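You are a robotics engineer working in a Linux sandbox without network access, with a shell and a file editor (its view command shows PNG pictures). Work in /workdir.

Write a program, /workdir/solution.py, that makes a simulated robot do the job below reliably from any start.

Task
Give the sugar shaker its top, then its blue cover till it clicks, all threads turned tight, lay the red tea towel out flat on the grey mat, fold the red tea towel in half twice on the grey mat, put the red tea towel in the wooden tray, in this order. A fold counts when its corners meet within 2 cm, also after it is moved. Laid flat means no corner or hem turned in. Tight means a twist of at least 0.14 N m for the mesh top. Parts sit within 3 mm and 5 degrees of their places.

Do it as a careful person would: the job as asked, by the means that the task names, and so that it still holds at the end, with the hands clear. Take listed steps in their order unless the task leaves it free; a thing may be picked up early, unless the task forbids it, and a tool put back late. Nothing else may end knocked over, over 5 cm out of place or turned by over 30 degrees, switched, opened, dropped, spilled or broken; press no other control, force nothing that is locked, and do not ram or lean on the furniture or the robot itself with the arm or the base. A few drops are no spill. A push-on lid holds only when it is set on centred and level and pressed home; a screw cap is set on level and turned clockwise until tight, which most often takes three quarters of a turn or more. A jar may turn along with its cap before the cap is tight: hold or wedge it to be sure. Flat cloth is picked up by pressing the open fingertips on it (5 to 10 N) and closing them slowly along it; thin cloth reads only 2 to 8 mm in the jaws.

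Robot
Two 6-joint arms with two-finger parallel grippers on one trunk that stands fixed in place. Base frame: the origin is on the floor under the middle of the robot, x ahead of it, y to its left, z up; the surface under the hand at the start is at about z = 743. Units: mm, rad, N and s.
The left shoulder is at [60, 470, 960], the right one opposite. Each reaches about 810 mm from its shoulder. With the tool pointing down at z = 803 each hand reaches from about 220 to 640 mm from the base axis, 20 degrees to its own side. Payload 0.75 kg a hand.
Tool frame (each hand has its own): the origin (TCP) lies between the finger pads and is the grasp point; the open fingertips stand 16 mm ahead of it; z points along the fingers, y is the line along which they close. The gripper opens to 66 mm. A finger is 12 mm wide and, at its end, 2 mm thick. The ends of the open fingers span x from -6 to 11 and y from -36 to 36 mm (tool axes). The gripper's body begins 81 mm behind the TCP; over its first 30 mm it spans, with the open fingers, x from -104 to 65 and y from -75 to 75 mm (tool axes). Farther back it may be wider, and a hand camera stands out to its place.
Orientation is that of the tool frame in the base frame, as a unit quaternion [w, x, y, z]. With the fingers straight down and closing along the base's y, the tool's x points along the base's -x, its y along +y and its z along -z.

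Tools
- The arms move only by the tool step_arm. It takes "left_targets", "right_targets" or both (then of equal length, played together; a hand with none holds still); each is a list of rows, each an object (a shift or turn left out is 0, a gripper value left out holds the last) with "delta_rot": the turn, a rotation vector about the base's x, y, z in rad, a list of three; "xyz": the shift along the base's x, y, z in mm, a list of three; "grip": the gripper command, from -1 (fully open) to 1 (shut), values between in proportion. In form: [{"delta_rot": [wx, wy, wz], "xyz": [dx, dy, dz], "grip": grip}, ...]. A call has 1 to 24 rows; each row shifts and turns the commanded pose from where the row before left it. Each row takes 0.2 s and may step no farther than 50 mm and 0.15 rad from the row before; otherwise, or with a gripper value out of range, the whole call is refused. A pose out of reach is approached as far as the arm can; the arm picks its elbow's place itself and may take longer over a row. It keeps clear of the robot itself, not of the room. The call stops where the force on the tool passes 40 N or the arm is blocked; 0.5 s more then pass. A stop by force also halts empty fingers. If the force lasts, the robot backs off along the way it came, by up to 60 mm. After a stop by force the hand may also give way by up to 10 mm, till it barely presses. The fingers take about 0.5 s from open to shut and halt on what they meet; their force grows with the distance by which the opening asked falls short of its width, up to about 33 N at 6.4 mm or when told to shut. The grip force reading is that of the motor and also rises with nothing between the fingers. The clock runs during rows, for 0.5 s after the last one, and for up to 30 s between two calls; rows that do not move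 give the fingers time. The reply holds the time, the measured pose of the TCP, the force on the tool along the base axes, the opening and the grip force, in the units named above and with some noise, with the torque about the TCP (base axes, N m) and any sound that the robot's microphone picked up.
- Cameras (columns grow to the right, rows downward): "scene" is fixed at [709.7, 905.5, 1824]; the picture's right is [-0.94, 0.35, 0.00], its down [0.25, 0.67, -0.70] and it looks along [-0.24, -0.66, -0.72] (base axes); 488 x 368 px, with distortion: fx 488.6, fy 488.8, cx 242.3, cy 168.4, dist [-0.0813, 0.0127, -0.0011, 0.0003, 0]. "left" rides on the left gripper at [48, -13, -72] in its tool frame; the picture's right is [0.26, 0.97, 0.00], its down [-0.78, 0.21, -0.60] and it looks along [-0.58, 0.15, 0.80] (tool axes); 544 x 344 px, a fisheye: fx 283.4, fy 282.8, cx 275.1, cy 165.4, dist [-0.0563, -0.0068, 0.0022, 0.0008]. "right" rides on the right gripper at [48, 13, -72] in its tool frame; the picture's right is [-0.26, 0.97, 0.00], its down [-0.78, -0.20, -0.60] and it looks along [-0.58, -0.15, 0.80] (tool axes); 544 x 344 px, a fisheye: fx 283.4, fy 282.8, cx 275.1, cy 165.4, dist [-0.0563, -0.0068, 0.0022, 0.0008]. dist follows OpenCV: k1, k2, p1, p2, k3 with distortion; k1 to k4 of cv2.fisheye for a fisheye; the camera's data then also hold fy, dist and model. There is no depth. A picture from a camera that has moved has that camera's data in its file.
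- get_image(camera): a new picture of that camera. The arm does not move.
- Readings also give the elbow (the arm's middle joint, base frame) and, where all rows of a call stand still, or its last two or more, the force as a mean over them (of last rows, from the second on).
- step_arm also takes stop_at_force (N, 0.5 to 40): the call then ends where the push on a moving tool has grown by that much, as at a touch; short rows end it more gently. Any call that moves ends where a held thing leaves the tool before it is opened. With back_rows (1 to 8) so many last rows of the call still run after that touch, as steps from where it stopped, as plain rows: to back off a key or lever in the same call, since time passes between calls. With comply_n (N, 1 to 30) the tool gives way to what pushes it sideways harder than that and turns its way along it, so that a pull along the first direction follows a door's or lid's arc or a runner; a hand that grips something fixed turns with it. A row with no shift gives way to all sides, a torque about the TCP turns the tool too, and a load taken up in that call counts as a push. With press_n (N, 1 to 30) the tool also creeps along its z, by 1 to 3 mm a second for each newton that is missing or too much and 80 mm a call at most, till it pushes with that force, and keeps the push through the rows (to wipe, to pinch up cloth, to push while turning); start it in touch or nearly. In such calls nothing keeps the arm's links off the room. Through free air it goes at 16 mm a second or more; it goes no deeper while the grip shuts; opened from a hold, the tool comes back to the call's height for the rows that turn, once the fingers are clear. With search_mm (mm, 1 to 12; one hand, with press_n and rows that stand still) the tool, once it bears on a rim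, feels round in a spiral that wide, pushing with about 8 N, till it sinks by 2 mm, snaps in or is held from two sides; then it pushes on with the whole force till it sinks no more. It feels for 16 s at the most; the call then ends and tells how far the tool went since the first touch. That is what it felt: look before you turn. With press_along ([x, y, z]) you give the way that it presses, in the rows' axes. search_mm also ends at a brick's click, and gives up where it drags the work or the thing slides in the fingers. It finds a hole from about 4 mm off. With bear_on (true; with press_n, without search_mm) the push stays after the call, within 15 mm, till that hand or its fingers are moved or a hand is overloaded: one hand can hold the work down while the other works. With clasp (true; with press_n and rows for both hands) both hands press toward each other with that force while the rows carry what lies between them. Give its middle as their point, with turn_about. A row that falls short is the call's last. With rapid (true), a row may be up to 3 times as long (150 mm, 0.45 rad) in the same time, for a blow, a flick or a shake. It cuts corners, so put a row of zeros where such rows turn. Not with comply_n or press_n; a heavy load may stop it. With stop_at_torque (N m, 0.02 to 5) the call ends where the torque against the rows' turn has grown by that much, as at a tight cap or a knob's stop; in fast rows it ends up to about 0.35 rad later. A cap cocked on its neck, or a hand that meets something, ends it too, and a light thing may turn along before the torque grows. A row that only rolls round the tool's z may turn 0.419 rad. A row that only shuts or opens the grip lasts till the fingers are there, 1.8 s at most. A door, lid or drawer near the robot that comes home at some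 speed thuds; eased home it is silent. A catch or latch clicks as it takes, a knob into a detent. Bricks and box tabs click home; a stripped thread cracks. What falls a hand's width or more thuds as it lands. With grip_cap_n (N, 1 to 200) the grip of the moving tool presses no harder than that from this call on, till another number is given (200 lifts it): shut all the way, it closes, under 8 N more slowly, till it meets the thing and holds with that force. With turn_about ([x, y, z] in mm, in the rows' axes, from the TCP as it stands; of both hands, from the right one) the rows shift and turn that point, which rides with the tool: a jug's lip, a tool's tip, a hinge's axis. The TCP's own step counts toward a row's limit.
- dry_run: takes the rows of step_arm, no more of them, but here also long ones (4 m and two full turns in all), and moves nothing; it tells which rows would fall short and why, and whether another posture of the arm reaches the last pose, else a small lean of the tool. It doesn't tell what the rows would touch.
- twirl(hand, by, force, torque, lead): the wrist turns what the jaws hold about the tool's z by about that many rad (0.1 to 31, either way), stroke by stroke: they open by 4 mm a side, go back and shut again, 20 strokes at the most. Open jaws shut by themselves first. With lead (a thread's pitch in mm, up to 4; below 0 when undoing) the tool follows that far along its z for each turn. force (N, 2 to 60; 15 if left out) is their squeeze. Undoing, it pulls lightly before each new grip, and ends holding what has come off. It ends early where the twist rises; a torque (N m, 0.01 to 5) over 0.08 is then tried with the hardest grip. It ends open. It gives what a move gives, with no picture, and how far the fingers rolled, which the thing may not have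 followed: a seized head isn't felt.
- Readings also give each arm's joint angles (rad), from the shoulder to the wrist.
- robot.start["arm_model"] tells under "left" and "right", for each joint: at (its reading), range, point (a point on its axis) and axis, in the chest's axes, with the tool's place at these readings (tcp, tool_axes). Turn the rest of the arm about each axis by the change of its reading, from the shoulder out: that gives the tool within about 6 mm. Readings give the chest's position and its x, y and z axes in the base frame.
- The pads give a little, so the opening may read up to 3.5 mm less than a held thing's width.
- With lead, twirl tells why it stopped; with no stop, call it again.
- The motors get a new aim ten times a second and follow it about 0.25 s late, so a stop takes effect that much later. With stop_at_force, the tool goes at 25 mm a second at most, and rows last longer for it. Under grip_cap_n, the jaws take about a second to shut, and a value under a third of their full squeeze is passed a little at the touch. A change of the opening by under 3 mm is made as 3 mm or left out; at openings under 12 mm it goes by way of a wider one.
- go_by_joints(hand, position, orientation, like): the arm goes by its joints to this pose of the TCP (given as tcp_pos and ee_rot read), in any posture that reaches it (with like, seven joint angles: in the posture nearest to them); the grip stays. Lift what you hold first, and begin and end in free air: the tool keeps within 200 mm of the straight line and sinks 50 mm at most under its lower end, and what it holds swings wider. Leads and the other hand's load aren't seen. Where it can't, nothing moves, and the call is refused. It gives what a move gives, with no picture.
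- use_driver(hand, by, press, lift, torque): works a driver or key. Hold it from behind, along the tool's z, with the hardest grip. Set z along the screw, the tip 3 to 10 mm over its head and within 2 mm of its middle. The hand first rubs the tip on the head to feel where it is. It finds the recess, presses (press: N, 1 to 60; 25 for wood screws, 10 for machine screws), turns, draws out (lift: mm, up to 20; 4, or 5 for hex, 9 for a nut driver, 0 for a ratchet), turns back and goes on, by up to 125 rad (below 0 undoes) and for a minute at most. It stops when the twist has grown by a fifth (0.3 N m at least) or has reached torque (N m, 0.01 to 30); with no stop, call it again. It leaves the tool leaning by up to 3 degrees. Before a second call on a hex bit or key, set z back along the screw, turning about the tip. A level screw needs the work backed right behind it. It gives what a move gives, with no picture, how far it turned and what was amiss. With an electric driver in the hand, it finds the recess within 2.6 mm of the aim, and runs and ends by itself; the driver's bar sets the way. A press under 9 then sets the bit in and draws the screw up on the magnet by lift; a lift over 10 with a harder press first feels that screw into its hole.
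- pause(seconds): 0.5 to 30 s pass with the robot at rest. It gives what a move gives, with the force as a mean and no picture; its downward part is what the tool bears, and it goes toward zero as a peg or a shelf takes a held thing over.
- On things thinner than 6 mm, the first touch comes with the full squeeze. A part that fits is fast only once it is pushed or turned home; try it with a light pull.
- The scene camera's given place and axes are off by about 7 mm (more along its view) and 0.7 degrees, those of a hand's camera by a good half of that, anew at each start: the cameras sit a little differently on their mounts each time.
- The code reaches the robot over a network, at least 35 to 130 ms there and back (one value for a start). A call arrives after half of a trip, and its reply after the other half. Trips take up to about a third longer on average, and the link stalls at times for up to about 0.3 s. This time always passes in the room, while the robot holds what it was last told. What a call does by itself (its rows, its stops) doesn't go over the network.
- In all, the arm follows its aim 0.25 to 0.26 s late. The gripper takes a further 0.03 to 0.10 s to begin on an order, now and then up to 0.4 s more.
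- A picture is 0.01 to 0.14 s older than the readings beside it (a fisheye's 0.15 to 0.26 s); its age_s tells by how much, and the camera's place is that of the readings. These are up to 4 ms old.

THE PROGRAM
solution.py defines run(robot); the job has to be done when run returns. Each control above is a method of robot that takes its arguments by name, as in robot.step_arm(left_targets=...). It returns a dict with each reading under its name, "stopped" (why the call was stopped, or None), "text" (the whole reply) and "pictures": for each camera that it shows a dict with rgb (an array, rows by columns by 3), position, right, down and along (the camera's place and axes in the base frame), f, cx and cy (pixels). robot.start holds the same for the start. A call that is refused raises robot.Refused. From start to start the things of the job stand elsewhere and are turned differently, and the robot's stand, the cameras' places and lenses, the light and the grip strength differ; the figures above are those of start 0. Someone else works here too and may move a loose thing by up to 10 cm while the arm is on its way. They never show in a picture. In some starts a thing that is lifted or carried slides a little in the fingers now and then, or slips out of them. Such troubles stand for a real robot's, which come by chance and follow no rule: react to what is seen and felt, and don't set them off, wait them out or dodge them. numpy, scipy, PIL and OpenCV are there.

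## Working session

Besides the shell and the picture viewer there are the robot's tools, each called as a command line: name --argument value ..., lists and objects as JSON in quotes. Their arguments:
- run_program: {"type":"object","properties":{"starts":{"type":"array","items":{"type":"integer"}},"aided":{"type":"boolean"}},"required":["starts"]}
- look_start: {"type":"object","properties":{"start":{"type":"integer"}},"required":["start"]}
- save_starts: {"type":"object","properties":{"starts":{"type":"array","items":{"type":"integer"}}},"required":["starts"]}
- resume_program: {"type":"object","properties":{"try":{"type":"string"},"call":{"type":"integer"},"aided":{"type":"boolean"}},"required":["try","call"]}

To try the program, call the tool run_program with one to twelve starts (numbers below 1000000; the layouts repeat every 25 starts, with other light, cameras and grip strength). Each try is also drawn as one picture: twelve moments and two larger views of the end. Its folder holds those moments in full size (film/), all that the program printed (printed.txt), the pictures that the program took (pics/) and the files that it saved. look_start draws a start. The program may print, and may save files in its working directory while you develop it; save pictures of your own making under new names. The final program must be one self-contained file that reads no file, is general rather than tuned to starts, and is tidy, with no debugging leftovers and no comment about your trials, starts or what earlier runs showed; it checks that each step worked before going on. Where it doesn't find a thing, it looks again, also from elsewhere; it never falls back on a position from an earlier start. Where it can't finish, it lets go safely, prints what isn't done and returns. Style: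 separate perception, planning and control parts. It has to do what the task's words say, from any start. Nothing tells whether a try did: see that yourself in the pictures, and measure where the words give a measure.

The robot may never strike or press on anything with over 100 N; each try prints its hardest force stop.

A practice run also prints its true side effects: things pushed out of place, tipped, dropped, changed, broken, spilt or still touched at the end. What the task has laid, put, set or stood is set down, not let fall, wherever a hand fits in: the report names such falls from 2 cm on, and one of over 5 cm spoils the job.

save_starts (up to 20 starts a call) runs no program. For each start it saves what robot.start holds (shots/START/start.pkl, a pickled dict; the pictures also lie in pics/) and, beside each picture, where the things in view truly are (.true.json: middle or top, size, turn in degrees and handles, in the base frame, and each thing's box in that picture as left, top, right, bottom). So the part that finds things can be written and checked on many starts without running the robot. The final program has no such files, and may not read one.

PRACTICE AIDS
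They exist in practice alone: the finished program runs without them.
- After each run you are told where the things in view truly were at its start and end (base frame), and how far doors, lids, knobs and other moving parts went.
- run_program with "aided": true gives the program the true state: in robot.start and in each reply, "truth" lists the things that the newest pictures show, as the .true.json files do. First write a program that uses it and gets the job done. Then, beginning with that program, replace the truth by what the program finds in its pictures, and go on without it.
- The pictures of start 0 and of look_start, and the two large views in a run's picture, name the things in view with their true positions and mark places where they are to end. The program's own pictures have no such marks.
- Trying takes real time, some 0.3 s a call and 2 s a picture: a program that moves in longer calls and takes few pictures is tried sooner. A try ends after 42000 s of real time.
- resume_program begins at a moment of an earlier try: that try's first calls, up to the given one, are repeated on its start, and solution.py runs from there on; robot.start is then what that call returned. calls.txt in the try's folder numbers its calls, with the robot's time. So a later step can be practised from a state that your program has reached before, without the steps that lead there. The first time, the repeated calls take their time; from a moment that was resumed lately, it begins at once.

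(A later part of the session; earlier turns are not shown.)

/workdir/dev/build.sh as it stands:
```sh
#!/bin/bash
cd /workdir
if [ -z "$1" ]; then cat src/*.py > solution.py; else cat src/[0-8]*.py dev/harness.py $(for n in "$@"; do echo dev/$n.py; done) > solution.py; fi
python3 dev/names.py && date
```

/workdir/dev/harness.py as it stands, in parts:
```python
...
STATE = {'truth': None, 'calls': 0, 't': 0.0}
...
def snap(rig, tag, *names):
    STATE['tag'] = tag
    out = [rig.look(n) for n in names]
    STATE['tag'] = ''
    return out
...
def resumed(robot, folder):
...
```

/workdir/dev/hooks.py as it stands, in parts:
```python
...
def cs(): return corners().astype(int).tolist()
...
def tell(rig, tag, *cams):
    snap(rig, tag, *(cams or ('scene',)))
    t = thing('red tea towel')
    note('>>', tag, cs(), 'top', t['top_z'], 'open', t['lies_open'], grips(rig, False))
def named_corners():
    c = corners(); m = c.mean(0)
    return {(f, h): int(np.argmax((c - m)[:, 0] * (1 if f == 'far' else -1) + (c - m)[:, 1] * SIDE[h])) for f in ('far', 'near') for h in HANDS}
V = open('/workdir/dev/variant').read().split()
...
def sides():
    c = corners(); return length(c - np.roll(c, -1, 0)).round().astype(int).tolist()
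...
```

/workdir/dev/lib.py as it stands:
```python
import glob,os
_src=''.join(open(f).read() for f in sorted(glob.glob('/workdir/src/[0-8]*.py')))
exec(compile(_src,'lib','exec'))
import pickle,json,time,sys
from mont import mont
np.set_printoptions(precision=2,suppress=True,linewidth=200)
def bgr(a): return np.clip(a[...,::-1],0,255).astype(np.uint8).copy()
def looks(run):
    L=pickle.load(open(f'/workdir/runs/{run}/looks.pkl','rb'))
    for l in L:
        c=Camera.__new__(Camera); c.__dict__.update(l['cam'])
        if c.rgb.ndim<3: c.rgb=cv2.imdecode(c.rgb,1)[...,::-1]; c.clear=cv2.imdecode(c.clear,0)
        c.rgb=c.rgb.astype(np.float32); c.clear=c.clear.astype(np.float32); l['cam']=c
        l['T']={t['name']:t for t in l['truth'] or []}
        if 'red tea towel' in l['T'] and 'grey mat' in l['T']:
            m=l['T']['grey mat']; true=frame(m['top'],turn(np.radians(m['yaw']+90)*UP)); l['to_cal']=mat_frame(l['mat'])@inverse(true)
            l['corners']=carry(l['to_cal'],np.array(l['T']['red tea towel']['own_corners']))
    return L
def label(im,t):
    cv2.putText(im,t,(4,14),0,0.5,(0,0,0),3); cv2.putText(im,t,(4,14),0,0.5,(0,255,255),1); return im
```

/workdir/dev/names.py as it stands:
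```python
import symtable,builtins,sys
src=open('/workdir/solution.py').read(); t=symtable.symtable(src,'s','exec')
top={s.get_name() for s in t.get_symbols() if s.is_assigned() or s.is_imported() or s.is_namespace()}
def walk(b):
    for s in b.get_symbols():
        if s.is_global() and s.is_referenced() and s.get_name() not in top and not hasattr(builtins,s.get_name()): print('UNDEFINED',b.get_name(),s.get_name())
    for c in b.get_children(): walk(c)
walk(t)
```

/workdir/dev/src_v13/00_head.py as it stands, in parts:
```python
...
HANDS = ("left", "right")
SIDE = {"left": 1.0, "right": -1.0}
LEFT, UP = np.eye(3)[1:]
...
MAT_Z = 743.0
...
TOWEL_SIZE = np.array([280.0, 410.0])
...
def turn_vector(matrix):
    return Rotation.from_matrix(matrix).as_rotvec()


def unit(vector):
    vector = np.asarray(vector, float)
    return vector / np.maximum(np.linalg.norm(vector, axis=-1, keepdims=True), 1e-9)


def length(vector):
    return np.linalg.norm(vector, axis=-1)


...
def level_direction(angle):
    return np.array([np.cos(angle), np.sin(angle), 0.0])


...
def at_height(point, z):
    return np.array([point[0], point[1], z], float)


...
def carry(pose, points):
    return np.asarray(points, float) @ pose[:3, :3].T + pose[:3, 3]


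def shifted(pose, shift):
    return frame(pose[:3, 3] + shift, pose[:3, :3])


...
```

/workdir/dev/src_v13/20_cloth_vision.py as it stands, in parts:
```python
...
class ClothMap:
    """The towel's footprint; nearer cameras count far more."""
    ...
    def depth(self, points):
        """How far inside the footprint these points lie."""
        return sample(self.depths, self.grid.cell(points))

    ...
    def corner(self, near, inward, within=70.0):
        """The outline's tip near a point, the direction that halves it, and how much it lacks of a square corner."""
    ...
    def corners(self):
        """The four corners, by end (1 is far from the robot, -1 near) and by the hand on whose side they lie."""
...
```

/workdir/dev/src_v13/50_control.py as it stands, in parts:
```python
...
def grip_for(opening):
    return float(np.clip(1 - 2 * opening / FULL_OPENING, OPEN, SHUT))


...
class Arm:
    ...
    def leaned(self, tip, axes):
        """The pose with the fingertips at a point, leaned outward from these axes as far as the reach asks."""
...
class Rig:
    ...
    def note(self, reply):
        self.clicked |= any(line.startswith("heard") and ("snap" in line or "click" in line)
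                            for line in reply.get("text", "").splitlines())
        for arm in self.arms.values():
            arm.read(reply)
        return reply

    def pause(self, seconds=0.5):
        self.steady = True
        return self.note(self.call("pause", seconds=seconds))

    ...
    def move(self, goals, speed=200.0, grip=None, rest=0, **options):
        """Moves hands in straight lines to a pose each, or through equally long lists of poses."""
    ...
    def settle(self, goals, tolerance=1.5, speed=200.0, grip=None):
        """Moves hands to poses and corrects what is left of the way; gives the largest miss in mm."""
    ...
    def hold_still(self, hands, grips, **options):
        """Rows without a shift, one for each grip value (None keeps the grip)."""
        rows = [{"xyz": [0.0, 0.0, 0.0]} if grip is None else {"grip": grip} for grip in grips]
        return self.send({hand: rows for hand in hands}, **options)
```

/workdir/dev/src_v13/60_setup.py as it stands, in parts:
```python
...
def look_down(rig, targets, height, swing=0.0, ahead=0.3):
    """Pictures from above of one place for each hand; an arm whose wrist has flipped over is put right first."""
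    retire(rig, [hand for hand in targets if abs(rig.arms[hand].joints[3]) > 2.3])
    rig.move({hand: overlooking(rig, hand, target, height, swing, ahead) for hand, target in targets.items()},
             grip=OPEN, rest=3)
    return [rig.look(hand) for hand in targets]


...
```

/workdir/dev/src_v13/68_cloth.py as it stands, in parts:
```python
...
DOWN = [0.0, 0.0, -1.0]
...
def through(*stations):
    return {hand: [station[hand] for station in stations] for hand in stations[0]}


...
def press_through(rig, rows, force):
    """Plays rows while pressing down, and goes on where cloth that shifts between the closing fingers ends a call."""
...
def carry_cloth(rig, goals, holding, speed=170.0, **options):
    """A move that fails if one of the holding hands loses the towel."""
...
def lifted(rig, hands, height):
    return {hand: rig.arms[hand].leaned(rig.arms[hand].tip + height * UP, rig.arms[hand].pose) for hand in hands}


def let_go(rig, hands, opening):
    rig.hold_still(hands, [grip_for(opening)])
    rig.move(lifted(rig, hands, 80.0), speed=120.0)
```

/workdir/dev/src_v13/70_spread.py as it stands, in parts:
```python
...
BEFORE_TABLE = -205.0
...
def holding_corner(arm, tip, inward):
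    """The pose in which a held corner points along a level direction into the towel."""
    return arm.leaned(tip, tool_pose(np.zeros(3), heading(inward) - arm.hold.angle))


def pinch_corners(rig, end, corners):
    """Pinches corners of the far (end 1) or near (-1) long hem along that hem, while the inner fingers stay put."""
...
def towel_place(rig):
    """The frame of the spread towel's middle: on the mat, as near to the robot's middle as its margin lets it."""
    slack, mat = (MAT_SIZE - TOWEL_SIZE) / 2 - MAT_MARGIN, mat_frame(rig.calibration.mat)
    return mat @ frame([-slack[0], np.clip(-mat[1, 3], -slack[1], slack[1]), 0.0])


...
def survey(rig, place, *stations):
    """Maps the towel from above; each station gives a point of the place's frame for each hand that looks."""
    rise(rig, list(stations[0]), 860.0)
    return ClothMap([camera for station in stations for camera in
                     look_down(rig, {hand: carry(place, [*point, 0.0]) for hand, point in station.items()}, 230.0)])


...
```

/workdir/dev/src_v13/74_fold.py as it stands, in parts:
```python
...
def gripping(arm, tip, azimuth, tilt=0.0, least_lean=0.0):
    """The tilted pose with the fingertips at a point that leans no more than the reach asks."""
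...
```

```bash
cd /workdir && cat dev/foldstat.py dev/laystat.py dev/tuckstat.py | head -120; grep -h "PRINT" runs/076_*/log.txt | sed 's/.*PRINT//' | sort | uniq -c | sort -rn
```

```text
import re,glob,sys,numpy as np
rows=[]
for r in sys.argv[1:]:
  for f in sorted(glob.glob(f'/workdir/runs/{r}_*/log.txt')):
    cur=None;last=None
    for l in open(f):
        if '>>' not in l: continue
        m=re.search(r'TRUE (\[\[.*?\]\])',l); c=np.array(eval(m.group(1))) if m else None
        if 'SURVEY miss' in l: last=c
        if 'FLAT' in l:
            m0=last.mean(0); order=[int(np.argmax((last-m0)[:,:2]@d)) for d in ([-1,-1],[1,-1],[1,1],[-1,1])]
            cur=[order,f.split('/')[3][:3]+'_'+f.split('start')[1].split('/')[0]]; rows.append(cur)
        elif cur is not None:
            o=cur[0]
            if 'STRIP' in l: cur.append('R'+str((c[o[0]]-c[o[1]])[:2].tolist()).replace(' ','')+' L'+str((c[o[3]]-c[o[2]])[:2].tolist()).replace(' ',''))
            elif 'SURVEY  ' in l: cur.append('| '+' '.join(str((c[k]-c[o[3]])[:2].tolist()).replace(' ','') for k in o[:3])+' s'+l.split('spread ')[1].strip())
            elif 'GAP' in l: cur.append('g'+re.search(r'GAP (\d+)',l).group(1))
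            elif 'Setback' in l: cur.append('X '+l.split('Setback: ')[1].strip()[-14:]); cur=None
            elif 'DONE' in l: cur.append('DONE')
for r in sorted(rows,key=lambda r:(r[0],r[1])): print(''.join(map(str,r[0])),*r[1:])
import re,glob,sys
for r in sys.argv[1:]:
  out=[]
  for f in sorted(glob.glob(f'/workdir/runs/{r}_*/log.txt')):
    s='';face=None;fl=None
    for l in open(f):
        if '>>' not in l: continue
        m=re.search(r"flaps (\{.*\})",l)
        if m: fl=eval(m.group(1))
        if 'catch_lowest_corner span' in l: s+='c'
        if '< lay_by_hem' in l and 'FAILED' not in l:
            if fl: s+='A' if fl['left']>fl['right'] else 'B'; fl=None
            else: s+='N' if '-1' in l.split('lay_by_hem')[1] else 'F'
        if '< stretch_diagonal' in l: s+='s'
        if '< free_corner' in l: s+='e'
        if 'FLAT' in l: s+='='
        if 'Setback' in l or ('FAILED' in l and not s.endswith('!')): s+='' if s.endswith('!') else '!'
        m=re.search(r'SURVEY  .*spread ([\d.]+)',l)
        if m: s+=f'({float(m.group(1)):.0f})'
        m=re.search(r'GAP (\d+)',l)
        if m: s+=f'~{m.group(1)}'
        if 'DONE' in l: s+='.'
    out.append(f.split('start')[1].split('/')[0]+':'+s)
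  print(r,'  '.join(out))
from lib import *
import re
# per survey of the spread towel: state of each own corner
cache=pickle.load(open('tuck.pkl','rb')) if os.path.exists('tuck.pkl') else {}
for r in sys.argv[1:]:
  for f in sorted(glob.glob(f'/workdir/runs/{r}_*/log.txt')):
    run=f.split('/')[3]
    if run not in cache:
      L=looks(run); ev=[]; act=''
      for l in open(f):
        if '>>' not in l: continue
        call=int(l[1:].split()[0])
        m=re.search(r"flaps (\{.*\})",l)
        if m: fl=eval(m.group(1)); act='A' if fl['left']>fl['right'] else 'B'
        if '< lay_by_hem' in l and 'FAILED' not in l and act not in ('A','B'): act='N' if '-1' in l.split('lay_by_hem')[1] else 'F'
        if '< stretch_diagonal' in l: act='s'
        m=re.search(r'< (unroll|iron)',l)
        if m: act+=m[1][0]
        if 'FLAT' in l: ev.append('=')
        if 'Setback' in l and ev: ev.append('!'); act=''
        if 'SURVEY miss' in l and act:
            ls=[x for x in L if x['call']<=call and x['tag']=='survey'][-4:]
            cm=ClothMap([x['cam'] for x in ls]); c=ls[-1]['corners']; cs=cm.corners()
            row=[]
            for key,k in cs.items():
                i=int(np.argmin(length(c[:,:2]-k.tip))); row.append((key,i,float((c[i,:2]-k.tip)@k.inward),float(length(c[i,:2]-k.tip)),float(cm.depth(c[i:i+1,:2])[0]),float(c[i,2]),float(k.bluntness)))
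            ev.append((act,call,row,float(fit_rectangle(cs,TOWEL_SIZE)[1]))); act=''
      cache[run]=ev
    s=''
    for e in cache[run]:
        if isinstance(e,str): s+=e+' '; continue
        s+=e[0]
        for key,i,al,d,dep,z,b in e[2]:
            if dep>6 or d>14: s+=f"[{'F' if key[0]>0 else 'N'}{key[1][0]}{i}{'u' if z<745.5 else 'o'}{d:.0f} b{b:.0f}]"
            elif b>=6.5: s+=f"[{'F' if key[0]>0 else 'N'}{key[1][0]}{i}? z{z-743:.0f} b{b:.0f}]"
        s+=f"{e[3]:.0f} "
    print(run[:3],run[9:],s,flush=True)
pickle.dump(cache,open('tuck.pkl','wb'))
      8  Setback: the towel did not come to lie flat
      6  Setback: the folded towel's corners do not meet
      6  Setback: the folded towel bulges as over a corner that is turned in
      3  Setback: the towel did not open
      3  Setback: the shaker can is not where it was
      3  Setback: the mesh top is not where it was
      2  Setback: the towel slipped out of the fingers
      1  Setback: the hanging towel's lowest corner was not seen
      1  Setback: the first fold did not come out square
      1  Setback: the fingers closed without the towel
      1  Setback: no long hem of the towel was caught
```

```bash
cd /workdir/dev && python3 foldstat.py 076 2>&1 | cut -c1-260; python3 laystat.py 076 2>&1 | cut -c1-260
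```

```text
0123 076_203 R[-4,0] L[-2,2] | [2,2] [1,-20] [2,-3] s22.0 g6 X t is turned in
0123 076_204 R[2,-3] L[-1,-1] X ome out square
0123 076_204 R[-2,2] L[-3,0] | [6,-5] [5,-13] [2,0] s14.5 g15 X t is turned in
0123 076_209 R[-3,-2] L[-2,-2] | [2,-1] [-1,-4] [1,2] s6.4 g6 X t is turned in
0123 076_212 R[-2,0] L[-2,1] | [11,6] [8,7] [2,-1] s14.4 g3 | [0,6] [-4,6] [0,0] s10.0 g6 DONE
1032 076_202 X hout the towel
1032 076_202 R[-1,4] L[-3,2] | [8,-6] [2,9] [4,-1] s16.9 g21 X rs do not meet
1032 076_202 R[-5,1] L[-3,2] | [1,-1] [-1,-1] [2,1] s6.2 g6 | [-1,-7] [2,-5] [0,1] s9.5 g4 DONE
1032 076_206 R[-5,-3] L[2,-2] | [6,4] [0,11] [2,4] s12.1 g14 | [1,-1] [-4,-4] [-2,-1] s8.8 g8 DONE
1032 076_208 R[-5,1] L[-2,0] | [4,-26] [3,1] [1,1] s27.3 g17 X rs do not meet
1032 076_209 R[-4,-2] L[-3,-5] | [0,10] [-9,17] [3,5] s19.5 g15 | [-8,-5] [-15,-10] [-3,2] s18.3 g18 X rs do not meet
1032 076_209 R[-5,-1] L[-2,-3] | [1,9] [-9,17] [3,3] s19.3 g20 X rs do not meet
1032 076_210 R[-1,2] L[-2,3] | [0,-3] [-12,11] [2,-2] s19.3 g20 X rs do not meet
1032 076_211 R[-3,-4] L[0,-3] | [-2,3] [-4,12] [1,3] s13.6 g14 X t is turned in
1032 076_213 R[-2,-1] L[-2,2] | [2,2] [-4,8] [3,0] s11.7 g14 | [-4,-3] [-8,-6] [-1,1] s12.2 g11 DONE
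2301 076_203 R[-5,3] L[-3,2] | [-1,-1] [-5,1] [2,-2] s7.7 g4 X t is turned in
3210 076_202 R[-3,-4] L[-2,-3] | [-80,-80] [-8,18] [3,3] s122.6 g29 X rs do not meet
3210 076_208 R[-4,-3] L[2,2] | [0,6] [-3,9] [1,1] s11.7 g10 | [-8,-3] [-9,-3] [-1,1] s11.7 g13 DONE
3210 076_210 R[-4,-3] L[-1,3] | [5,5] [1,6] [1,-1] s9.3 g5 | [-2,0] [-3,-2] [0,-1] s7.3 g4 DONE
3210 076_211 R[-3,-1] L[-3,1] | [-5,-4] [-25,-31] [4,-1] s41.0 g6 X t is turned in
076 202:!ccBs=!ccBs=(17)~21!cccAs=(123)~29!ccA=(6)~6(10)~4.  203:!ccAs=(22)~6!ccccccc!cccBs=(8)~4!ccA!c  204:ccBFsNN!ccB!(449)ccB=!(416)ccBsFs=(14)~15!(12)cc  205:ccBsNNsF!ccBsFsFsNs!ccccBsNFsFss!c  206:ccBsNsNFs=(12)~14(9)~8.  207:!ccANssNssNs!ccANsNsNs!ccBsN
```

```bash
cd /workdir/dev && sed -i 's/        call=int(l\[1:\].split()\[0\])/        if not l.startswith("["): continue\n        call=int(l[1:].split()[0])/' tuckstat.py && timeout 550 python3 tuckstat.py 076 2>&1 | cut -c1-700; python3 laystat.py 076; ls ../runs | cut -c1-3 | uniq -c | tail -25 | tr '\n' ' '
```

```text
076 202 B9 s5 = ! B17 s7 = ! A11 s5 = ! A6 = 
076 203 A9 s3 = ! ! B14 s6 = ! ! 
076 204 B[Nr1u55 b7]49 F[Fl3u10 b13]9 s[Fl3u12 b14]5 N[Fl3u87 b11][Fr0u36 b15]76 N[Fl3u18 b6][Fr0u59 b23]56 ! ! B3 = ! B[Nl3? z12 b7][Nr0u15 b1]11 s[Nl3? z12 b7]21 F[Nl3? z12 b7]6 s6 = ! 
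076 205 B[Fl3u16 b13]13 s[Fl3u16 b12]9 N[Fl3u48 b14]36 N[Fl3u23 b3]20 s[Fl3u28 b7]22 F[Fl3u19 b2][Nl2u34 b1]39 ! B[Nl2u34 b1]22 s[Nl2u31 b3]41 F[Fl3u16 b13][Nl2u33 b2]22 s[Fl3u15 b10][Nl2u33 b2]37 F[Fl3? z4 b8][Nl2u16 b0]16 s[Fl3? z3 b9][Nl2u16 b0]22 N[Fl3o30 b13][Fr0u35 b1][Nl2u16 b3]28 s[Fl3o36 b12][Fr0u34 b1][Nl2u15 b1]46 ! B10 s[Fl3? z-1 b9]9 N[Nl2u16 b3]31 F[Nl2u27 b2]25 s[Nl2u28 b0]29 F15 s8 s11 ! 
076 206 B[Fl3u11 b14]15 s[Fl3u11 b13]6 N[Fl3u11 b14]9 s[Fl3u13 b13]7 N[Fl3u10 b13][Nl2u22 b4]34 F[Fl3? z1 b13][Nl2o32 b1]22 s6 = 
076 207 A48 N[Fr1u35 b4]23 s[Fr1u34 b3]23 s[Fr1u36 b7]23 N[Fr1u36 b6]21 s[Fr1u37 b4]20 s[Fr1u28 b26]16 N[Fr1u27 b26]15 s[Fr1u31 b24]18 ! A[Fr1o39 b-1]41 N[Fr1u31 b8]24 s[Fr1u30 b6]23 N[Fr1u28 b8]21 s[Fr1u24 b7]18 N[Fr1u22 b9]16 s[Fr1u21 b6]16 ! B[Fr1u15 b14]17 s[Fr1u12 b15]12 N[Fr1u20 b17]12 s[Fr1u18 b15]11 N[Fr1u18 b7]12 s[Fr1u17 b15]12 N[Fr1u19 b15]11 s[Fr1u17 b14]12 ! 
076 208 B7 = ! A[Fl1o25 b-1]8 s12 s5 = 
076 209 A8 s4 = ! ! B12 s4 = ! A17 s4 = ! 
076 210 B4 = ! ! ! A7 = 
076 211 B[Fr0u39 b1]28 s[Fr0u35 b3]23 s[Fr0u37 b2]18 s[Fr0u36 b2]18 N8 s4 = ! A9 s4 = ! A[Nl2u16 b1]13 s[Nl2u16 b0]18 F[Fl3u7 b12][Nl2u16 b1]12 s[Fl3u14 b13][Nl2u16 b1]17 N[Fr0u17 b2][Nl2u17 b1]16 s[Fr0u16 b2][Nl2u15 b1]25 F[Fl3u12 b11][Fr0u17 b1][Nl2u16 b0]19 s[Fl3? z13 b9][Fr0u17 b1][Nl2u17 b0]26 ! B[Fl3o26 b5]27 
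076 212 A[Fl2o27 b3][Fr1u31 b2][Nl3o32 b3]41 N[Fl2o29 b2][Nl3o22 b1]38 F20 s7 s5 = 
076 213 B9 s3 = 
076 202:!ccBs=!ccBs=(17)~21!cccAs=(123)~29!ccA=(6)~6(10)~4.  203:!ccAs=(22)~6!ccccccc!cccBs=(8)~4!ccA!c  204:ccBFsNN!ccB!(449)ccB=!(416)ccBsFs=(14)~15!(12)cc  205:ccBsNNsF!ccBsFsFsNs!ccccBsNFsFss!c  206:ccBsNsNFs=(12)~14(9)~8.  207:!ccANssNssNs!ccANsNsNs!ccBsNsNsNs!cc  208:!ccB=(27)~17!ccAss=(12)~10(12)~13.  209:cccAs=(6)~6!(6)cccA!ccBs=(20)~15(18)~18!cccAs=(19)~20!  210:ccB=(19)~20!c!c!ccA=(9)~5(7)~4.  211:!ccBsssNs=(14)~14!cccAs=(41)~6!ccAsFsNsFs!ccB  212:ccANFss=(14)~3(10)~6.  213:!cccBs=(12)~14(12)~11.
      1 052       1 053       1 054       1 055       1 056      12 057       1 058       1 059      12 060      10 061      12 062      12 063      12 064      12 065      12 066       1 067       1 068      12 069      12 070       1 072       1 073       1 074       1 075      12 076       1 077 
```

```bash
cd /workdir/dev && cat v49.py v54.py lib.py rp.py; grep '>>' ../runs/077*/log.txt | cut -c1-250; sed -n 1,80p ../src/10_camera.py
```

```text
from lib import *
ims=[]
for run in sys.argv[4:]:
  for l in looks(run):
    if l['tag'] in sys.argv[3].split(','): ims.append(label(bgr(cv2.resize(l['cam'].rgb,(544,344))*1.1),f"{run[-4:]} {l['tag']} {l['call']} z{l['cam'].position[2]-743:.0f}"))
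mont(ims,'/workdir/view/a.png',int(sys.argv[1]),float(sys.argv[2]))
# v54.py cols scale run:callfrom:callto ... looks by call range
from lib import *
ims=[]; cache={}
for a in sys.argv[3:]:
    run,i,j=a.split(':'); L=cache.setdefault(run,None) or looks(run); cache[run]=L
    for l in L:
        if int(i)<=l['call']<=int(j): ims.append(label(bgr(cv2.resize(l['cam'].rgb,(544,344))*1.1),f"{run[-4:]} {l['tag']} {l['call']} {l['name']}"))
mont(ims,'/workdir/view/a.png',int(sys.argv[1]),float(sys.argv[2]))
import glob,os
_src=''.join(open(f).read() for f in sorted(glob.glob('/workdir/src/[0-8]*.py')))
exec(compile(_src,'lib','exec'))
import pickle,json,time,sys
from mont import mont
np.set_printoptions(precision=2,suppress=True,linewidth=200)
def bgr(a): return np.clip(a[...,::-1],0,255).astype(np.uint8).copy()
def looks(run):
    L=pickle.load(open(f'/workdir/runs/{run}/looks.pkl','rb'))
    for l in L:
        c=Camera.__new__(Camera); c.__dict__.update(l['cam'])
        if c.rgb.ndim<3: c.rgb=cv2.imdecode(c.rgb,1)[...,::-1]; c.clear=cv2.imdecode(c.clear,0)
        c.rgb=c.rgb.astype(np.float32); c.clear=c.clear.astype(np.float32); l['cam']=c
        l['T']={t['name']:t for t in l['truth'] or []}
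        if 'red tea towel' in l['T'] and 'grey mat' in l['T']:
            m=l['T']['grey mat']; true=frame(m['top'],turn(np.radians(m['yaw']+90)*UP)); l['to_cal']=mat_frame(l['mat'])@inverse(true)
            l['corners']=carry(l['to_cal'],np.array(l['T']['red tea towel']['own_corners']))
    return L
def label(im,t):
    cv2.putText(im,t,(4,14),0,0.5,(0,0,0),3); cv2.putText(im,t,(4,14),0,0.5,(0,255,255),1); return im
# rp.py cols scale run:from:to ...   raw pictures of a run (indices into the sorted list)
from lib import *
ims=[]
for a in sys.argv[3:]:
    run,i,j=a.split(':'); fs=sorted(glob.glob(f'/workdir/runs/{run}/pics/*.png'),key=lambda f:int(os.path.basename(f).split('_')[0]))
    num=lambda f:int(os.path.basename(f).split('_')[0])
    sel=fs[int(i):(int(j) if j else None)] if i.startswith('-') else [f for f in fs if int(i)<=num(f)<=int(j)]
    for f in sel: ims.append(label(cv2.resize(cv2.imread(f),(544,344)),run[-4:]+' '+os.path.basename(f)))
mont(ims,'/workdir/view/a.png',int(sys.argv[1]),float(sys.argv[2]))
[4 658s] >> before tip [ 561.6 -217.1] b 27 own 1 [ 536.3 -208.9  744. ] rel [-25.3   8.1] depth [20.5] [252, 384, 281, 406]
[12 667s] >> down [ 556.5 -208.9  745.7] [[286, -238, 744], [537, -207, 744], [567, 173, 746], [286, 167, 747]]
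[15 672s] >> slid [ 537.5 -192.7  745.7] [[286, -238, 744], [519, -192, 744], [567, 173, 746], [286, 167, 747]]
[18 675s] >> in3.0 tip [ 550.8 -223. ] b 27 own 1 [ 535.2 -202.9  744. ] rel [-15.6  20. ] depth [23.8] [252, 378, 281, 406]
[24 682s] >> down [ 525.7 -193.7  744.9] [[285, -238, 744], [535, -203, 744], [567, 173, 746], [286, 167, 747]]
[27 686s] >> slid [ 546.7 -211.9  744.8] [[306, -259, 744], [555, -218, 744], [574, 163, 745], [290, 149, 748]]
[30 690s] >> out tip [ 584.3 -224.1] b 27 own 1 [ 556.4 -219.8  744. ] rel [-27.9   4.3] depth [18.6] [254, 382, 284, 409]
[37 697s] >> down [ 578.  -218.4  745.6] [[305, -260, 744], [558, -219, 744], [575, 161, 746], [291, 148, 748]]
[40 702s] >> slid [ 565.2 -203.7  745.6] [[306, -261, 744], [546, -204, 744], [575, 161, 746], [291, 148, 748]]
[43 705s] >> in8.0 tip [ 555.  -253.2] b 6 own 1 [ 556.3 -215.8  744. ] rel [ 1.3 37.5] depth [23.1] [254, 378, 284, 410]
[50 713s] >> down [ 533.8 -219.6  744.8] [[306, -261, 744], [556, -215, 744], [575, 161, 746], [291, 148, 748]]
[53 718s] >> slid [ 546.4 -241.9  744.6] [[318, -280, 744], [568, -236, 744], [582, 145, 745], [298, 129, 748]]
[56 721s] >> out tip [ 602.3 -238.3] b 5 own 1 [ 567.5 -239.7  744. ] rel [-34.8  -1.4] depth [23.7] [254, 382, 285, 409]

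# ======================================================================================
# Perception: cameras and pictures
# ======================================================================================

class Camera:
    """One picture together with the lens and the place it was taken from."""

    def __init__(self, picture):
        self.rgb = np.asarray(picture["rgb"], np.float32)
        axes = np.array([picture["right"], picture["down"], picture["along"]]).T
        self.pose = frame(picture["position"], Rotation.from_matrix(axes).as_matrix())
        self.focal = np.array([picture["f"], picture.get("fy", picture["f"])])
        self.centre = np.array([picture["cx"], picture["cy"]])
        self.dist = np.array(picture.get("dist", np.zeros(5)), float)
        self.fisheye = picture.get("model") == "fisheye"
        self.clear = np.ones(self.rgb.shape[:2], np.float32)

    @property
    def position(self):
        return self.pose[:3, 3]

    def placed(self, pose):
        camera = copy.copy(self)
        camera.pose = pose
        return camera

    def project(self, points):
        local, k = (np.asarray(points, float) - self.position) @ self.pose[:3, :3], self.dist
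        if self.fisheye:
            radius = np.hypot(local[..., 0], local[..., 1]) + 1e-9
            angle = np.arctan2(radius, local[..., 2])
            square = np.minimum(angle * angle, 2.6)
            gain = 1 + square * (k[0] + square * (k[1] + square * (k[2] + square * k[3])))
            xy = local[..., :2] * (angle * gain / radius)[..., None]
        else:
            xy = local[..., :2] / np.maximum(local[..., 2:], 1.0)
            x, y = xy[..., 0], xy[..., 1]
            square = np.minimum(x * x + y * y, 2.0)
            gain = 1 + square * (k[0] + square * (k[1] + square * k[4]))
            xy = xy * gain[..., None] + np.stack([2 * k[2] * x * y + k[3] * (square + 2 * x * x),
                                                  k[2] * (square + 2 * y * y) + 2 * k[3] * x * y], -1)
        return xy * self.focal + self.centre

    def sees(self, pixels):
        """Whether these pixels lie in the picture and are not hidden by the robot."""
        return sample(self.clear, pixels) > 0.99

    def mask(self, points):
        """Marks what the hull of these points hides."""
        pixels = np.clip(self.project(points), -3000, 3000).astype(np.int32)
        self.clear = cv2.fillPoly(self.clear.copy(), [cv2.convexHull(pixels)], 0.0)

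    def mask_fingers(self, tool, opening):
        """Marks the lens's dark rim and the fingers of the tool that carries this camera."""
        self.clear = cv2.circle(np.zeros_like(self.clear), tuple(self.centre.astype(int).tolist()),
                                int(0.95 * self.focal[0]), 1.0, -1)
        edges = np.vstack([np.linspace(a, b, 5) for a, b in itertools.combinations(FINGER_HULL, 2)])
        for side in (1, -1):
            self.mask(carry(tool, (edges + [0, opening / 2, 0]) * [1, side, 1]))

    def mask_balls(self, centres, radii):
        for centre, radius in zip(centres, radii):
            sight = unit(centre - self.position)
            if sight @ self.pose[:3, 2] > 0.2:
                across = radius * unit(np.cross(sight, [0.01, 0.02, 1.0]))
                self.mask([centre + turn(sight * angle) @ across for angle in np.arange(0, 6.2, 0.52)])


def disc(radius):
    return cv2.getStructuringElement(cv2.MORPH_ELLIPSE, (2 * int(radius) + 1,) * 2)


def sample(image, pixels):
    """Interpolated values of an image at pixels of any array shape; 0 outside of it."""
    pixels = np.asarray(pixels, np.float32)
    flat = np.clip(pixels.reshape(-1, 2), -9, 9999)
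    padded = np.vstack([flat, np.zeros((-len(flat) % 512 or (0 if len(flat) else 512), 2), np.float32)])
    values = cv2.remap(image, padded.reshape(-1, 512, 2), None, cv2.INTER_LINEAR)
    return values.reshape(len(padded), -1)[:len(flat)].reshape(pixels.shape[:-1] + image.shape[2:])
```

```bash
cd /workdir && cat > dev/u2.py <<'EOF'
LIMIT = 9000
def see(rig, hand, near, inward, tag):
    STATE['tag'] = tag
    cloth = ClothMap(look_down(rig, {hand: near + 25 * inward}, 190.0, 0.0, 0.1)); STATE['tag'] = ''
    k = cloth.corner(near, inward, 90.0); c = corners(); i = int(np.argmin(length(c[:, :2] - k.tip)))
    note('>>', tag, 'tip', k.tip, 'b', round(float(k.bluntness)), 'own', i, c[i], 'rel', c[i, :2] - k.tip, 'depth', cloth.depth(c[i:i+1, :2]), sides())
    return cloth, k
def shovel(rig, arm, edge, inward, azimuth, width, gap, force=5.0, tilt=(0.2, 0.5)):
    hand, shares = arm.hand, np.linspace(0, 1, 11)
    sign = np.sign(np.cross(level_direction(azimuth), inward)[2])
    openings, poses = width - (width - gap) * shares, []
    for share, opening in zip(shares, openings):
        pose = gripping(arm, at_height(edge, MAT_Z + 1) + ((width - 7) * share - 6) * inward, azimuth, sign * (tilt[0] + (tilt[1] - tilt[0]) * share ** 2))
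        poses.append(shifted(pose, sign * opening / 2 * pose[:3, 1]))
    rig.move({hand: shifted(poses[0], 50 * UP)}, grip=grip_for(openings[0]))
    rig.settle({hand: shifted(poses[0], 14 * UP)}, tolerance=2.0, speed=120.0)
    rig.move({hand: poses[0]}, speed=60.0)
    rig.hold_still([hand], [None] * 3, press_n=force, press_along=DOWN)
    snap(rig, 'comb', hand); note('>> down', arm.tip, arm.opening, cs())
    rows = [{"xyz": (after - before)[:3, 3].tolist(), "delta_rot": turn_vector(after[:3, :3] @ before[:3, :3].T).tolist(),
             "grip": grip_for(opening)} for before, after, opening in zip(poses, poses[1:], openings[1:])]
    press_through(rig, {hand: rows + [{"xyz": [0.0, 0.0, 0.0]}] * 2}, force)
    snap(rig, 'comb', hand); note('>> shovelled', arm.tip, arm.opening, arm.squeeze, cs())
def experiment(robot):
    rig = resumed(robot, V[0]); hand = V[1]; end = int(V[2]); arm = rig.arms[hand]
    snap(rig, 'start', 'scene')
    inward = unit([-end, -SIDE[hand]]); near = corners()[named_corners()['far' if end > 0 else 'near', hand]][:2]
    cloth, k = see(rig, hand, near, inward, 'comb')
    for gap in (4.0, 3.0):
        x = cloth.outline[length(cloth.outline - k.tip) < 120][:, 0]; x = (x * end).max() * end - 85 * end
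        band = cloth.outline[(np.abs(cloth.outline[:, 0] - x) < 8) & (length(cloth.outline - k.tip) < 140)]
        edge = band.mean(0); note('>> edge', edge)
        shovel(rig, arm, edge, -SIDE[hand] * LEFT, 0.0, 44.0, gap)
        rig.move({hand: shifted(arm.pose, 4 * UP)}, speed=40.0)
        for _ in range(5):
            rig.move({hand: arm.leaned(at_height(arm.tip + [22.0 * end, 0, 0], MAT_Z + 7), arm.pose)}, speed=40.0)
            snap(rig, 'comb', hand); note('>> traced', arm.tip, arm.opening, arm.squeeze, cs())
        let_go(rig, [hand], 30.0)
        cloth, k = see(rig, hand, k.tip, inward, 'comb')
EOF
echo "076_start207 right 1" > dev/variant; dev/build.sh hooks u2
```

```text
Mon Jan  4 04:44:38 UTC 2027
```

resume_program --try "076_start207" --call 424 --aided true

```text
start 207: the program ran to its end; ended at 726 s after 65 calls; force stops 0; side effects: none; picture: runs/078_start207/film.png
truly, at the start (base frame, mm): shaker can middle [717.0, -346.0, 781.0], turned -123.0 degrees; mesh top middle [654.0, -431.0, 750.0], turned -84.0 degrees; blue cover middle [570.0, 299.0, 746.0], turned -76.0 degrees; red tea towel middle [428.0, 341.0, 762.0], its own corners [[390.0, 315.0, 742.0], [424.0, 227.0, 741.0], [496.0, 242.0, 770.0], [512.0, 443.0, 741.0]], 26% lying open; grey mat top [443.0, -60.0, 743.0], turned -90.0 degrees; linen tray top [402.0, -469.0, 745.0], turned -86.0 degrees; wooden tray middle [402.0, -469.0, 752.0], turned -86.0 degrees
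truly, at the end (base frame, mm): shaker can middle [717.0, -345.0, 781.0], turned -137.0 degrees; mesh top middle [717.0, -345.0, 822.0], turned 95.0 degrees; blue cover middle [717.0, -345.0, 831.0], turned -169.0 degrees; red tea towel middle [528.0, -57.0, 744.0], its own corners [[520.0, -307.0, 744.0], [697.0, -158.0, 743.0], [539.0, 194.0, 746.0], [297.0, 43.0, 748.0]], 98% lying open; grey mat top [443.0, -60.0, 743.0], turned -90.0 degrees; linen tray top [402.0, -469.0, 745.0], turned -86.0 degrees; wooden tray middle [402.0, -469.0, 752.0], turned -86.0 degrees
```

```bash
cd /workdir/dev && grep '>>' ../runs/078*/log.txt | cut -c1-250; rm -f ../view/a.png; python3 v49.py 4 0.8 comb 078_start207
```

```text
[4 658s] >> comb tip [ 547.1 -233.2] b 26 own 1 [ 536.3 -208.9  744. ] rel [-10.9  24.3] depth [24.1] [252, 384, 281, 406]
[4 658s] >> edge [ 492.2 -243. ]
[12 668s] >> down [ 491.3 -227.3  748.1] 44.0 [[286, -238, 744], [536, -208, 744], [567, 173, 746], [286, 167, 747]]
[15 673s] >> shovelled [ 489.7 -209.4  745.8] 4.2 2.9 [[293, -246, 744], [535, -194, 744], [567, 173, 746], [286, 167, 747]]
[19 677s] >> traced [ 514.3 -209.8  754.1] 3.4 0.0 [[306, -250, 744], [549, -187, 744], [567, 173, 747], [285, 166, 748]]
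[22 680s] >> traced [ 535.4 -210.6  751.8] 3.6 0.3 [[329, -256, 744], [567, -181, 744], [564, 181, 746], [280, 158, 748]]
[25 682s] >> traced [ 556.3 -212.1  748.8] 3.7 0.7 [[351, -261, 744], [586, -176, 744], [558, 191, 746], [277, 149, 748]]
[28 685s] >> traced [ 578.5 -212.5  748.6] 3.7 0.6 [[375, -268, 744], [604, -173, 744], [551, 200, 747], [274, 136, 749]]
[31 687s] >> traced [ 600.3 -212.5  748.9] 3.7 0.9 [[399, -275, 744], [617, -173, 746], [546, 205, 742], [274, 120, 749]]
[35 693s] >> comb tip [ 628.8 -205.9] b -1 own 1 [ 617.  -172.4  746. ] rel [-11.7  33.5] depth [25.1] [242, 384, 284, 415]
[35 693s] >> edge [ 571.8 -222.6]
[42 701s] >> down [ 572.3 -207.   747.9] 43.9 [[398, -275, 744], [617, -172, 746], [546, 205, 742], [274, 120, 748]]
[45 707s] >> shovelled [ 569.9 -192.4  746.4] 2.9 2.8 [[407, -274, 744], [620, -165, 749], [546, 205, 742], [274, 119, 748]]
[49 710s] >> traced [ 591.7 -193.4  751.7] 2.4 0.2 [[424, -275, 746], [629, -159, 742], [543, 208, 741], [273, 114, 749]]
[52 713s] >> traced [ 616.4 -192.3  750.3] 2.4 1.0 [[452, -281, 744], [646, -155, 743], [538, 212, 741], [276, 97, 749]]
[55 715s] >> traced [ 636.5 -192.6  749.6] 2.6 1.2 [[476, -288, 744], [659, -156, 743], [536, 209, 741], [282, 80, 749]]
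[58 718s] >> traced [ 656.7 -193.7  752.6] 2.4 0.6 [[499, -295, 744], [676, -153, 744], [537, 204, 745], [289, 63, 749]]
[61 720s] >> traced [ 678.6 -193.4  748.5] 2.6 1.8 [[527, -302, 744], [697, -153, 743], [539, 198, 745], [298, 45, 749]]
[65 726s] >> comb tip [ 713.5 -182. ] b -1 own 1 [ 699.9 -152.8  743. ] rel [-13.6  29.2] depth [30.1] [231, 386, 285, 415]
```

View /workdir/view/a.png

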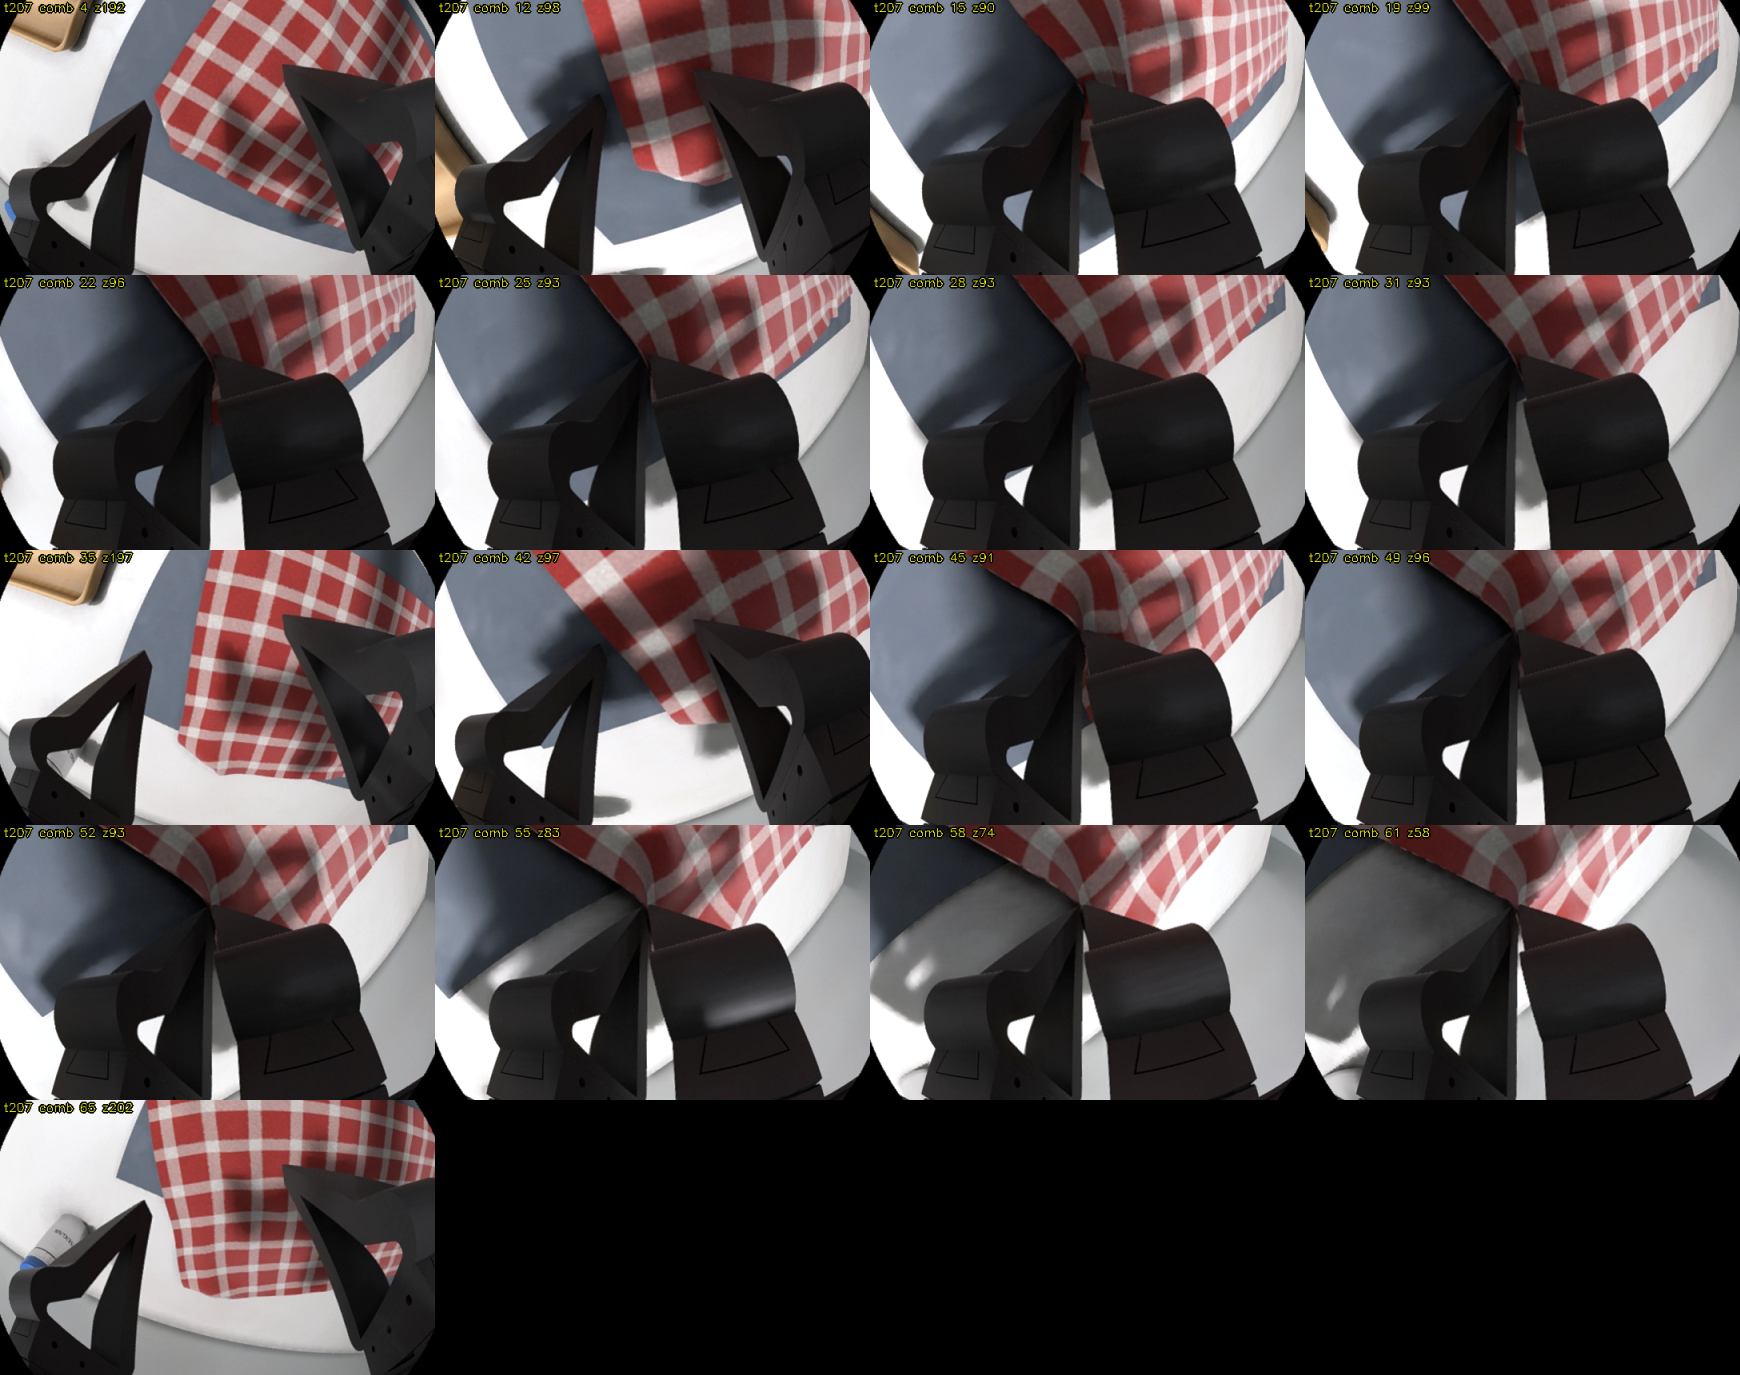

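```bash
cd /workdir && cat > dev/u3.py <<'EOF'
LIMIT = 9000
def full_survey(rig):
    return survey(rig, towel_place(rig), *({hand: (x, SIDE[hand] * y) for hand in HANDS} for x, y in ((115, 185), (-125, 165))))
def experiment(robot):
    rig = resumed(robot, V[0])
    snap(rig, 'start', 'scene')
    cloth = full_survey(rig); cs4 = cloth.corners()
    pinch_corners(rig, -1, {hand: cs4[-1, hand] for hand in HANDS})
    place = towel_place(rig)
    def station(x, height):
        return {hand: holding_corner(arm, carry(place, [x, SIDE[hand] * (TOWEL_SIZE[1] / 2 - arm.hold.inset[1]), height]), [1, -SIDE[hand]])
                for hand, arm in rig.arms.items()}
    carry_cloth(rig, through(lifted(rig, HANDS, 70.0), station(-20.0, 230.0), station(-20.0, 310.0)), HANDS, rest=6)
    for k in range(3):
        tell(rig, 'comb', 'right'); rig.pause(10)
    carry_cloth(rig, through(*[station(*p) for p in [(BEFORE_TABLE, 300.0), (BEFORE_TABLE, 70.0), (BEFORE_TABLE + 108, 50.0), (110, 45.0)]]), HANDS, speed=140.0, rest=2)
    tell(rig, 'comb', 'left', 'right', 'scene')
    rig.hold_still(HANDS, [grip_for(30.0), None])
    tell(rig, 'comb', 'left', 'right')
    rig.move(lifted(rig, HANDS, 60.0), speed=120.0)
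    STATE['tag'] = 'comb'; full_survey(rig).corners()
EOF
dev/build.sh hooks u3
```

```text
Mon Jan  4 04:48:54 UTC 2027
```

resume_program --try "076_start207" --call 424 --aided true

```text
start 207: the program ran to its end; ended at 731 s after 41 calls; force stops 0; side effects: none; picture: runs/079_start207/film.png
truly, at the start (base frame, mm): shaker can middle [717.0, -346.0, 781.0], turned -123.0 degrees; mesh top middle [654.0, -431.0, 750.0], turned -84.0 degrees; blue cover middle [570.0, 299.0, 746.0], turned -76.0 degrees; red tea towel middle [428.0, 341.0, 762.0], its own corners [[390.0, 315.0, 742.0], [424.0, 227.0, 741.0], [496.0, 242.0, 770.0], [512.0, 443.0, 741.0]], 26% lying open; grey mat top [443.0, -60.0, 743.0], turned -90.0 degrees; linen tray top [402.0, -469.0, 745.0], turned -86.0 degrees; wooden tray middle [402.0, -469.0, 752.0], turned -86.0 degrees
truly, at the end (base frame, mm): shaker can middle [717.0, -345.0, 781.0], turned -137.0 degrees; mesh top middle [717.0, -345.0, 822.0], turned 95.0 degrees; blue cover middle [717.0, -345.0, 831.0], turned -169.0 degrees; red tea towel middle [460.0, -37.0, 747.0], its own corners [[525.0, -238.0, 745.0], [350.0, -225.0, 771.0], [342.0, 180.0, 744.0], [515.0, 112.0, 752.0]], 78% lying open; grey mat top [443.0, -60.0, 743.0], turned -90.0 degrees; linen tray top [402.0, -469.0, 745.0], turned -86.0 degrees; wooden tray middle [402.0, -469.0, 752.0], turned -86.0 degrees
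```

```bash
cd /workdir/dev && grep '>>' ../runs/079*/log.txt | cut -c1-300; rm -f ../view/a.png; python3 v49.py 4 0.8 comb 079_start207
```

```text
[17 675s] >> < pinch True aim [array([300, 134, 745]), array([ 300, -208,  745])] lean [0.0, 0.0] l:w2.4 tip[303 115 746] c3@23 r:w2.6 tip[ 301 -188  745] c0@21
[19 679s] >> comb [[391, -193, 1039], [410, -202, 847], [433, 168, 824], [389, 114, 1036]] top 1071.0 open 0.24 l:w2.4 tip[ 404  109 1054] c3@24 r:w2.4 tip[ 405 -187 1056] c0@24
[21 690s] >> comb [[391, -193, 1039], [406, -195, 847], [429, 167, 824], [389, 114, 1036]] top 1071.0 open 0.24 l:w2.4 tip[ 404  109 1054] c3@24 r:w2.4 tip[ 405 -187 1056] c0@24
[23 701s] >> comb [[391, -193, 1040], [407, -195, 847], [429, 168, 824], [389, 114, 1036]] top 1071.0 open 0.23 l:w2.4 tip[ 404  109 1054] c3@24 r:w2.4 tip[ 405 -187 1056] c0@23
[29 719s] >> comb [[521, -200, 765], [354, -221, 771], [343, 182, 744], [521, 115, 750]] top 796.0 open 0.78 l:w2.4 tip[535 112 769] c3@24 r:w2.4 tip[ 535 -192  780] c0@23
[33 722s] >> comb [[528, -233, 745], [353, -222, 771], [342, 182, 744], [515, 115, 752]] top 783.0 open 0.78 
```

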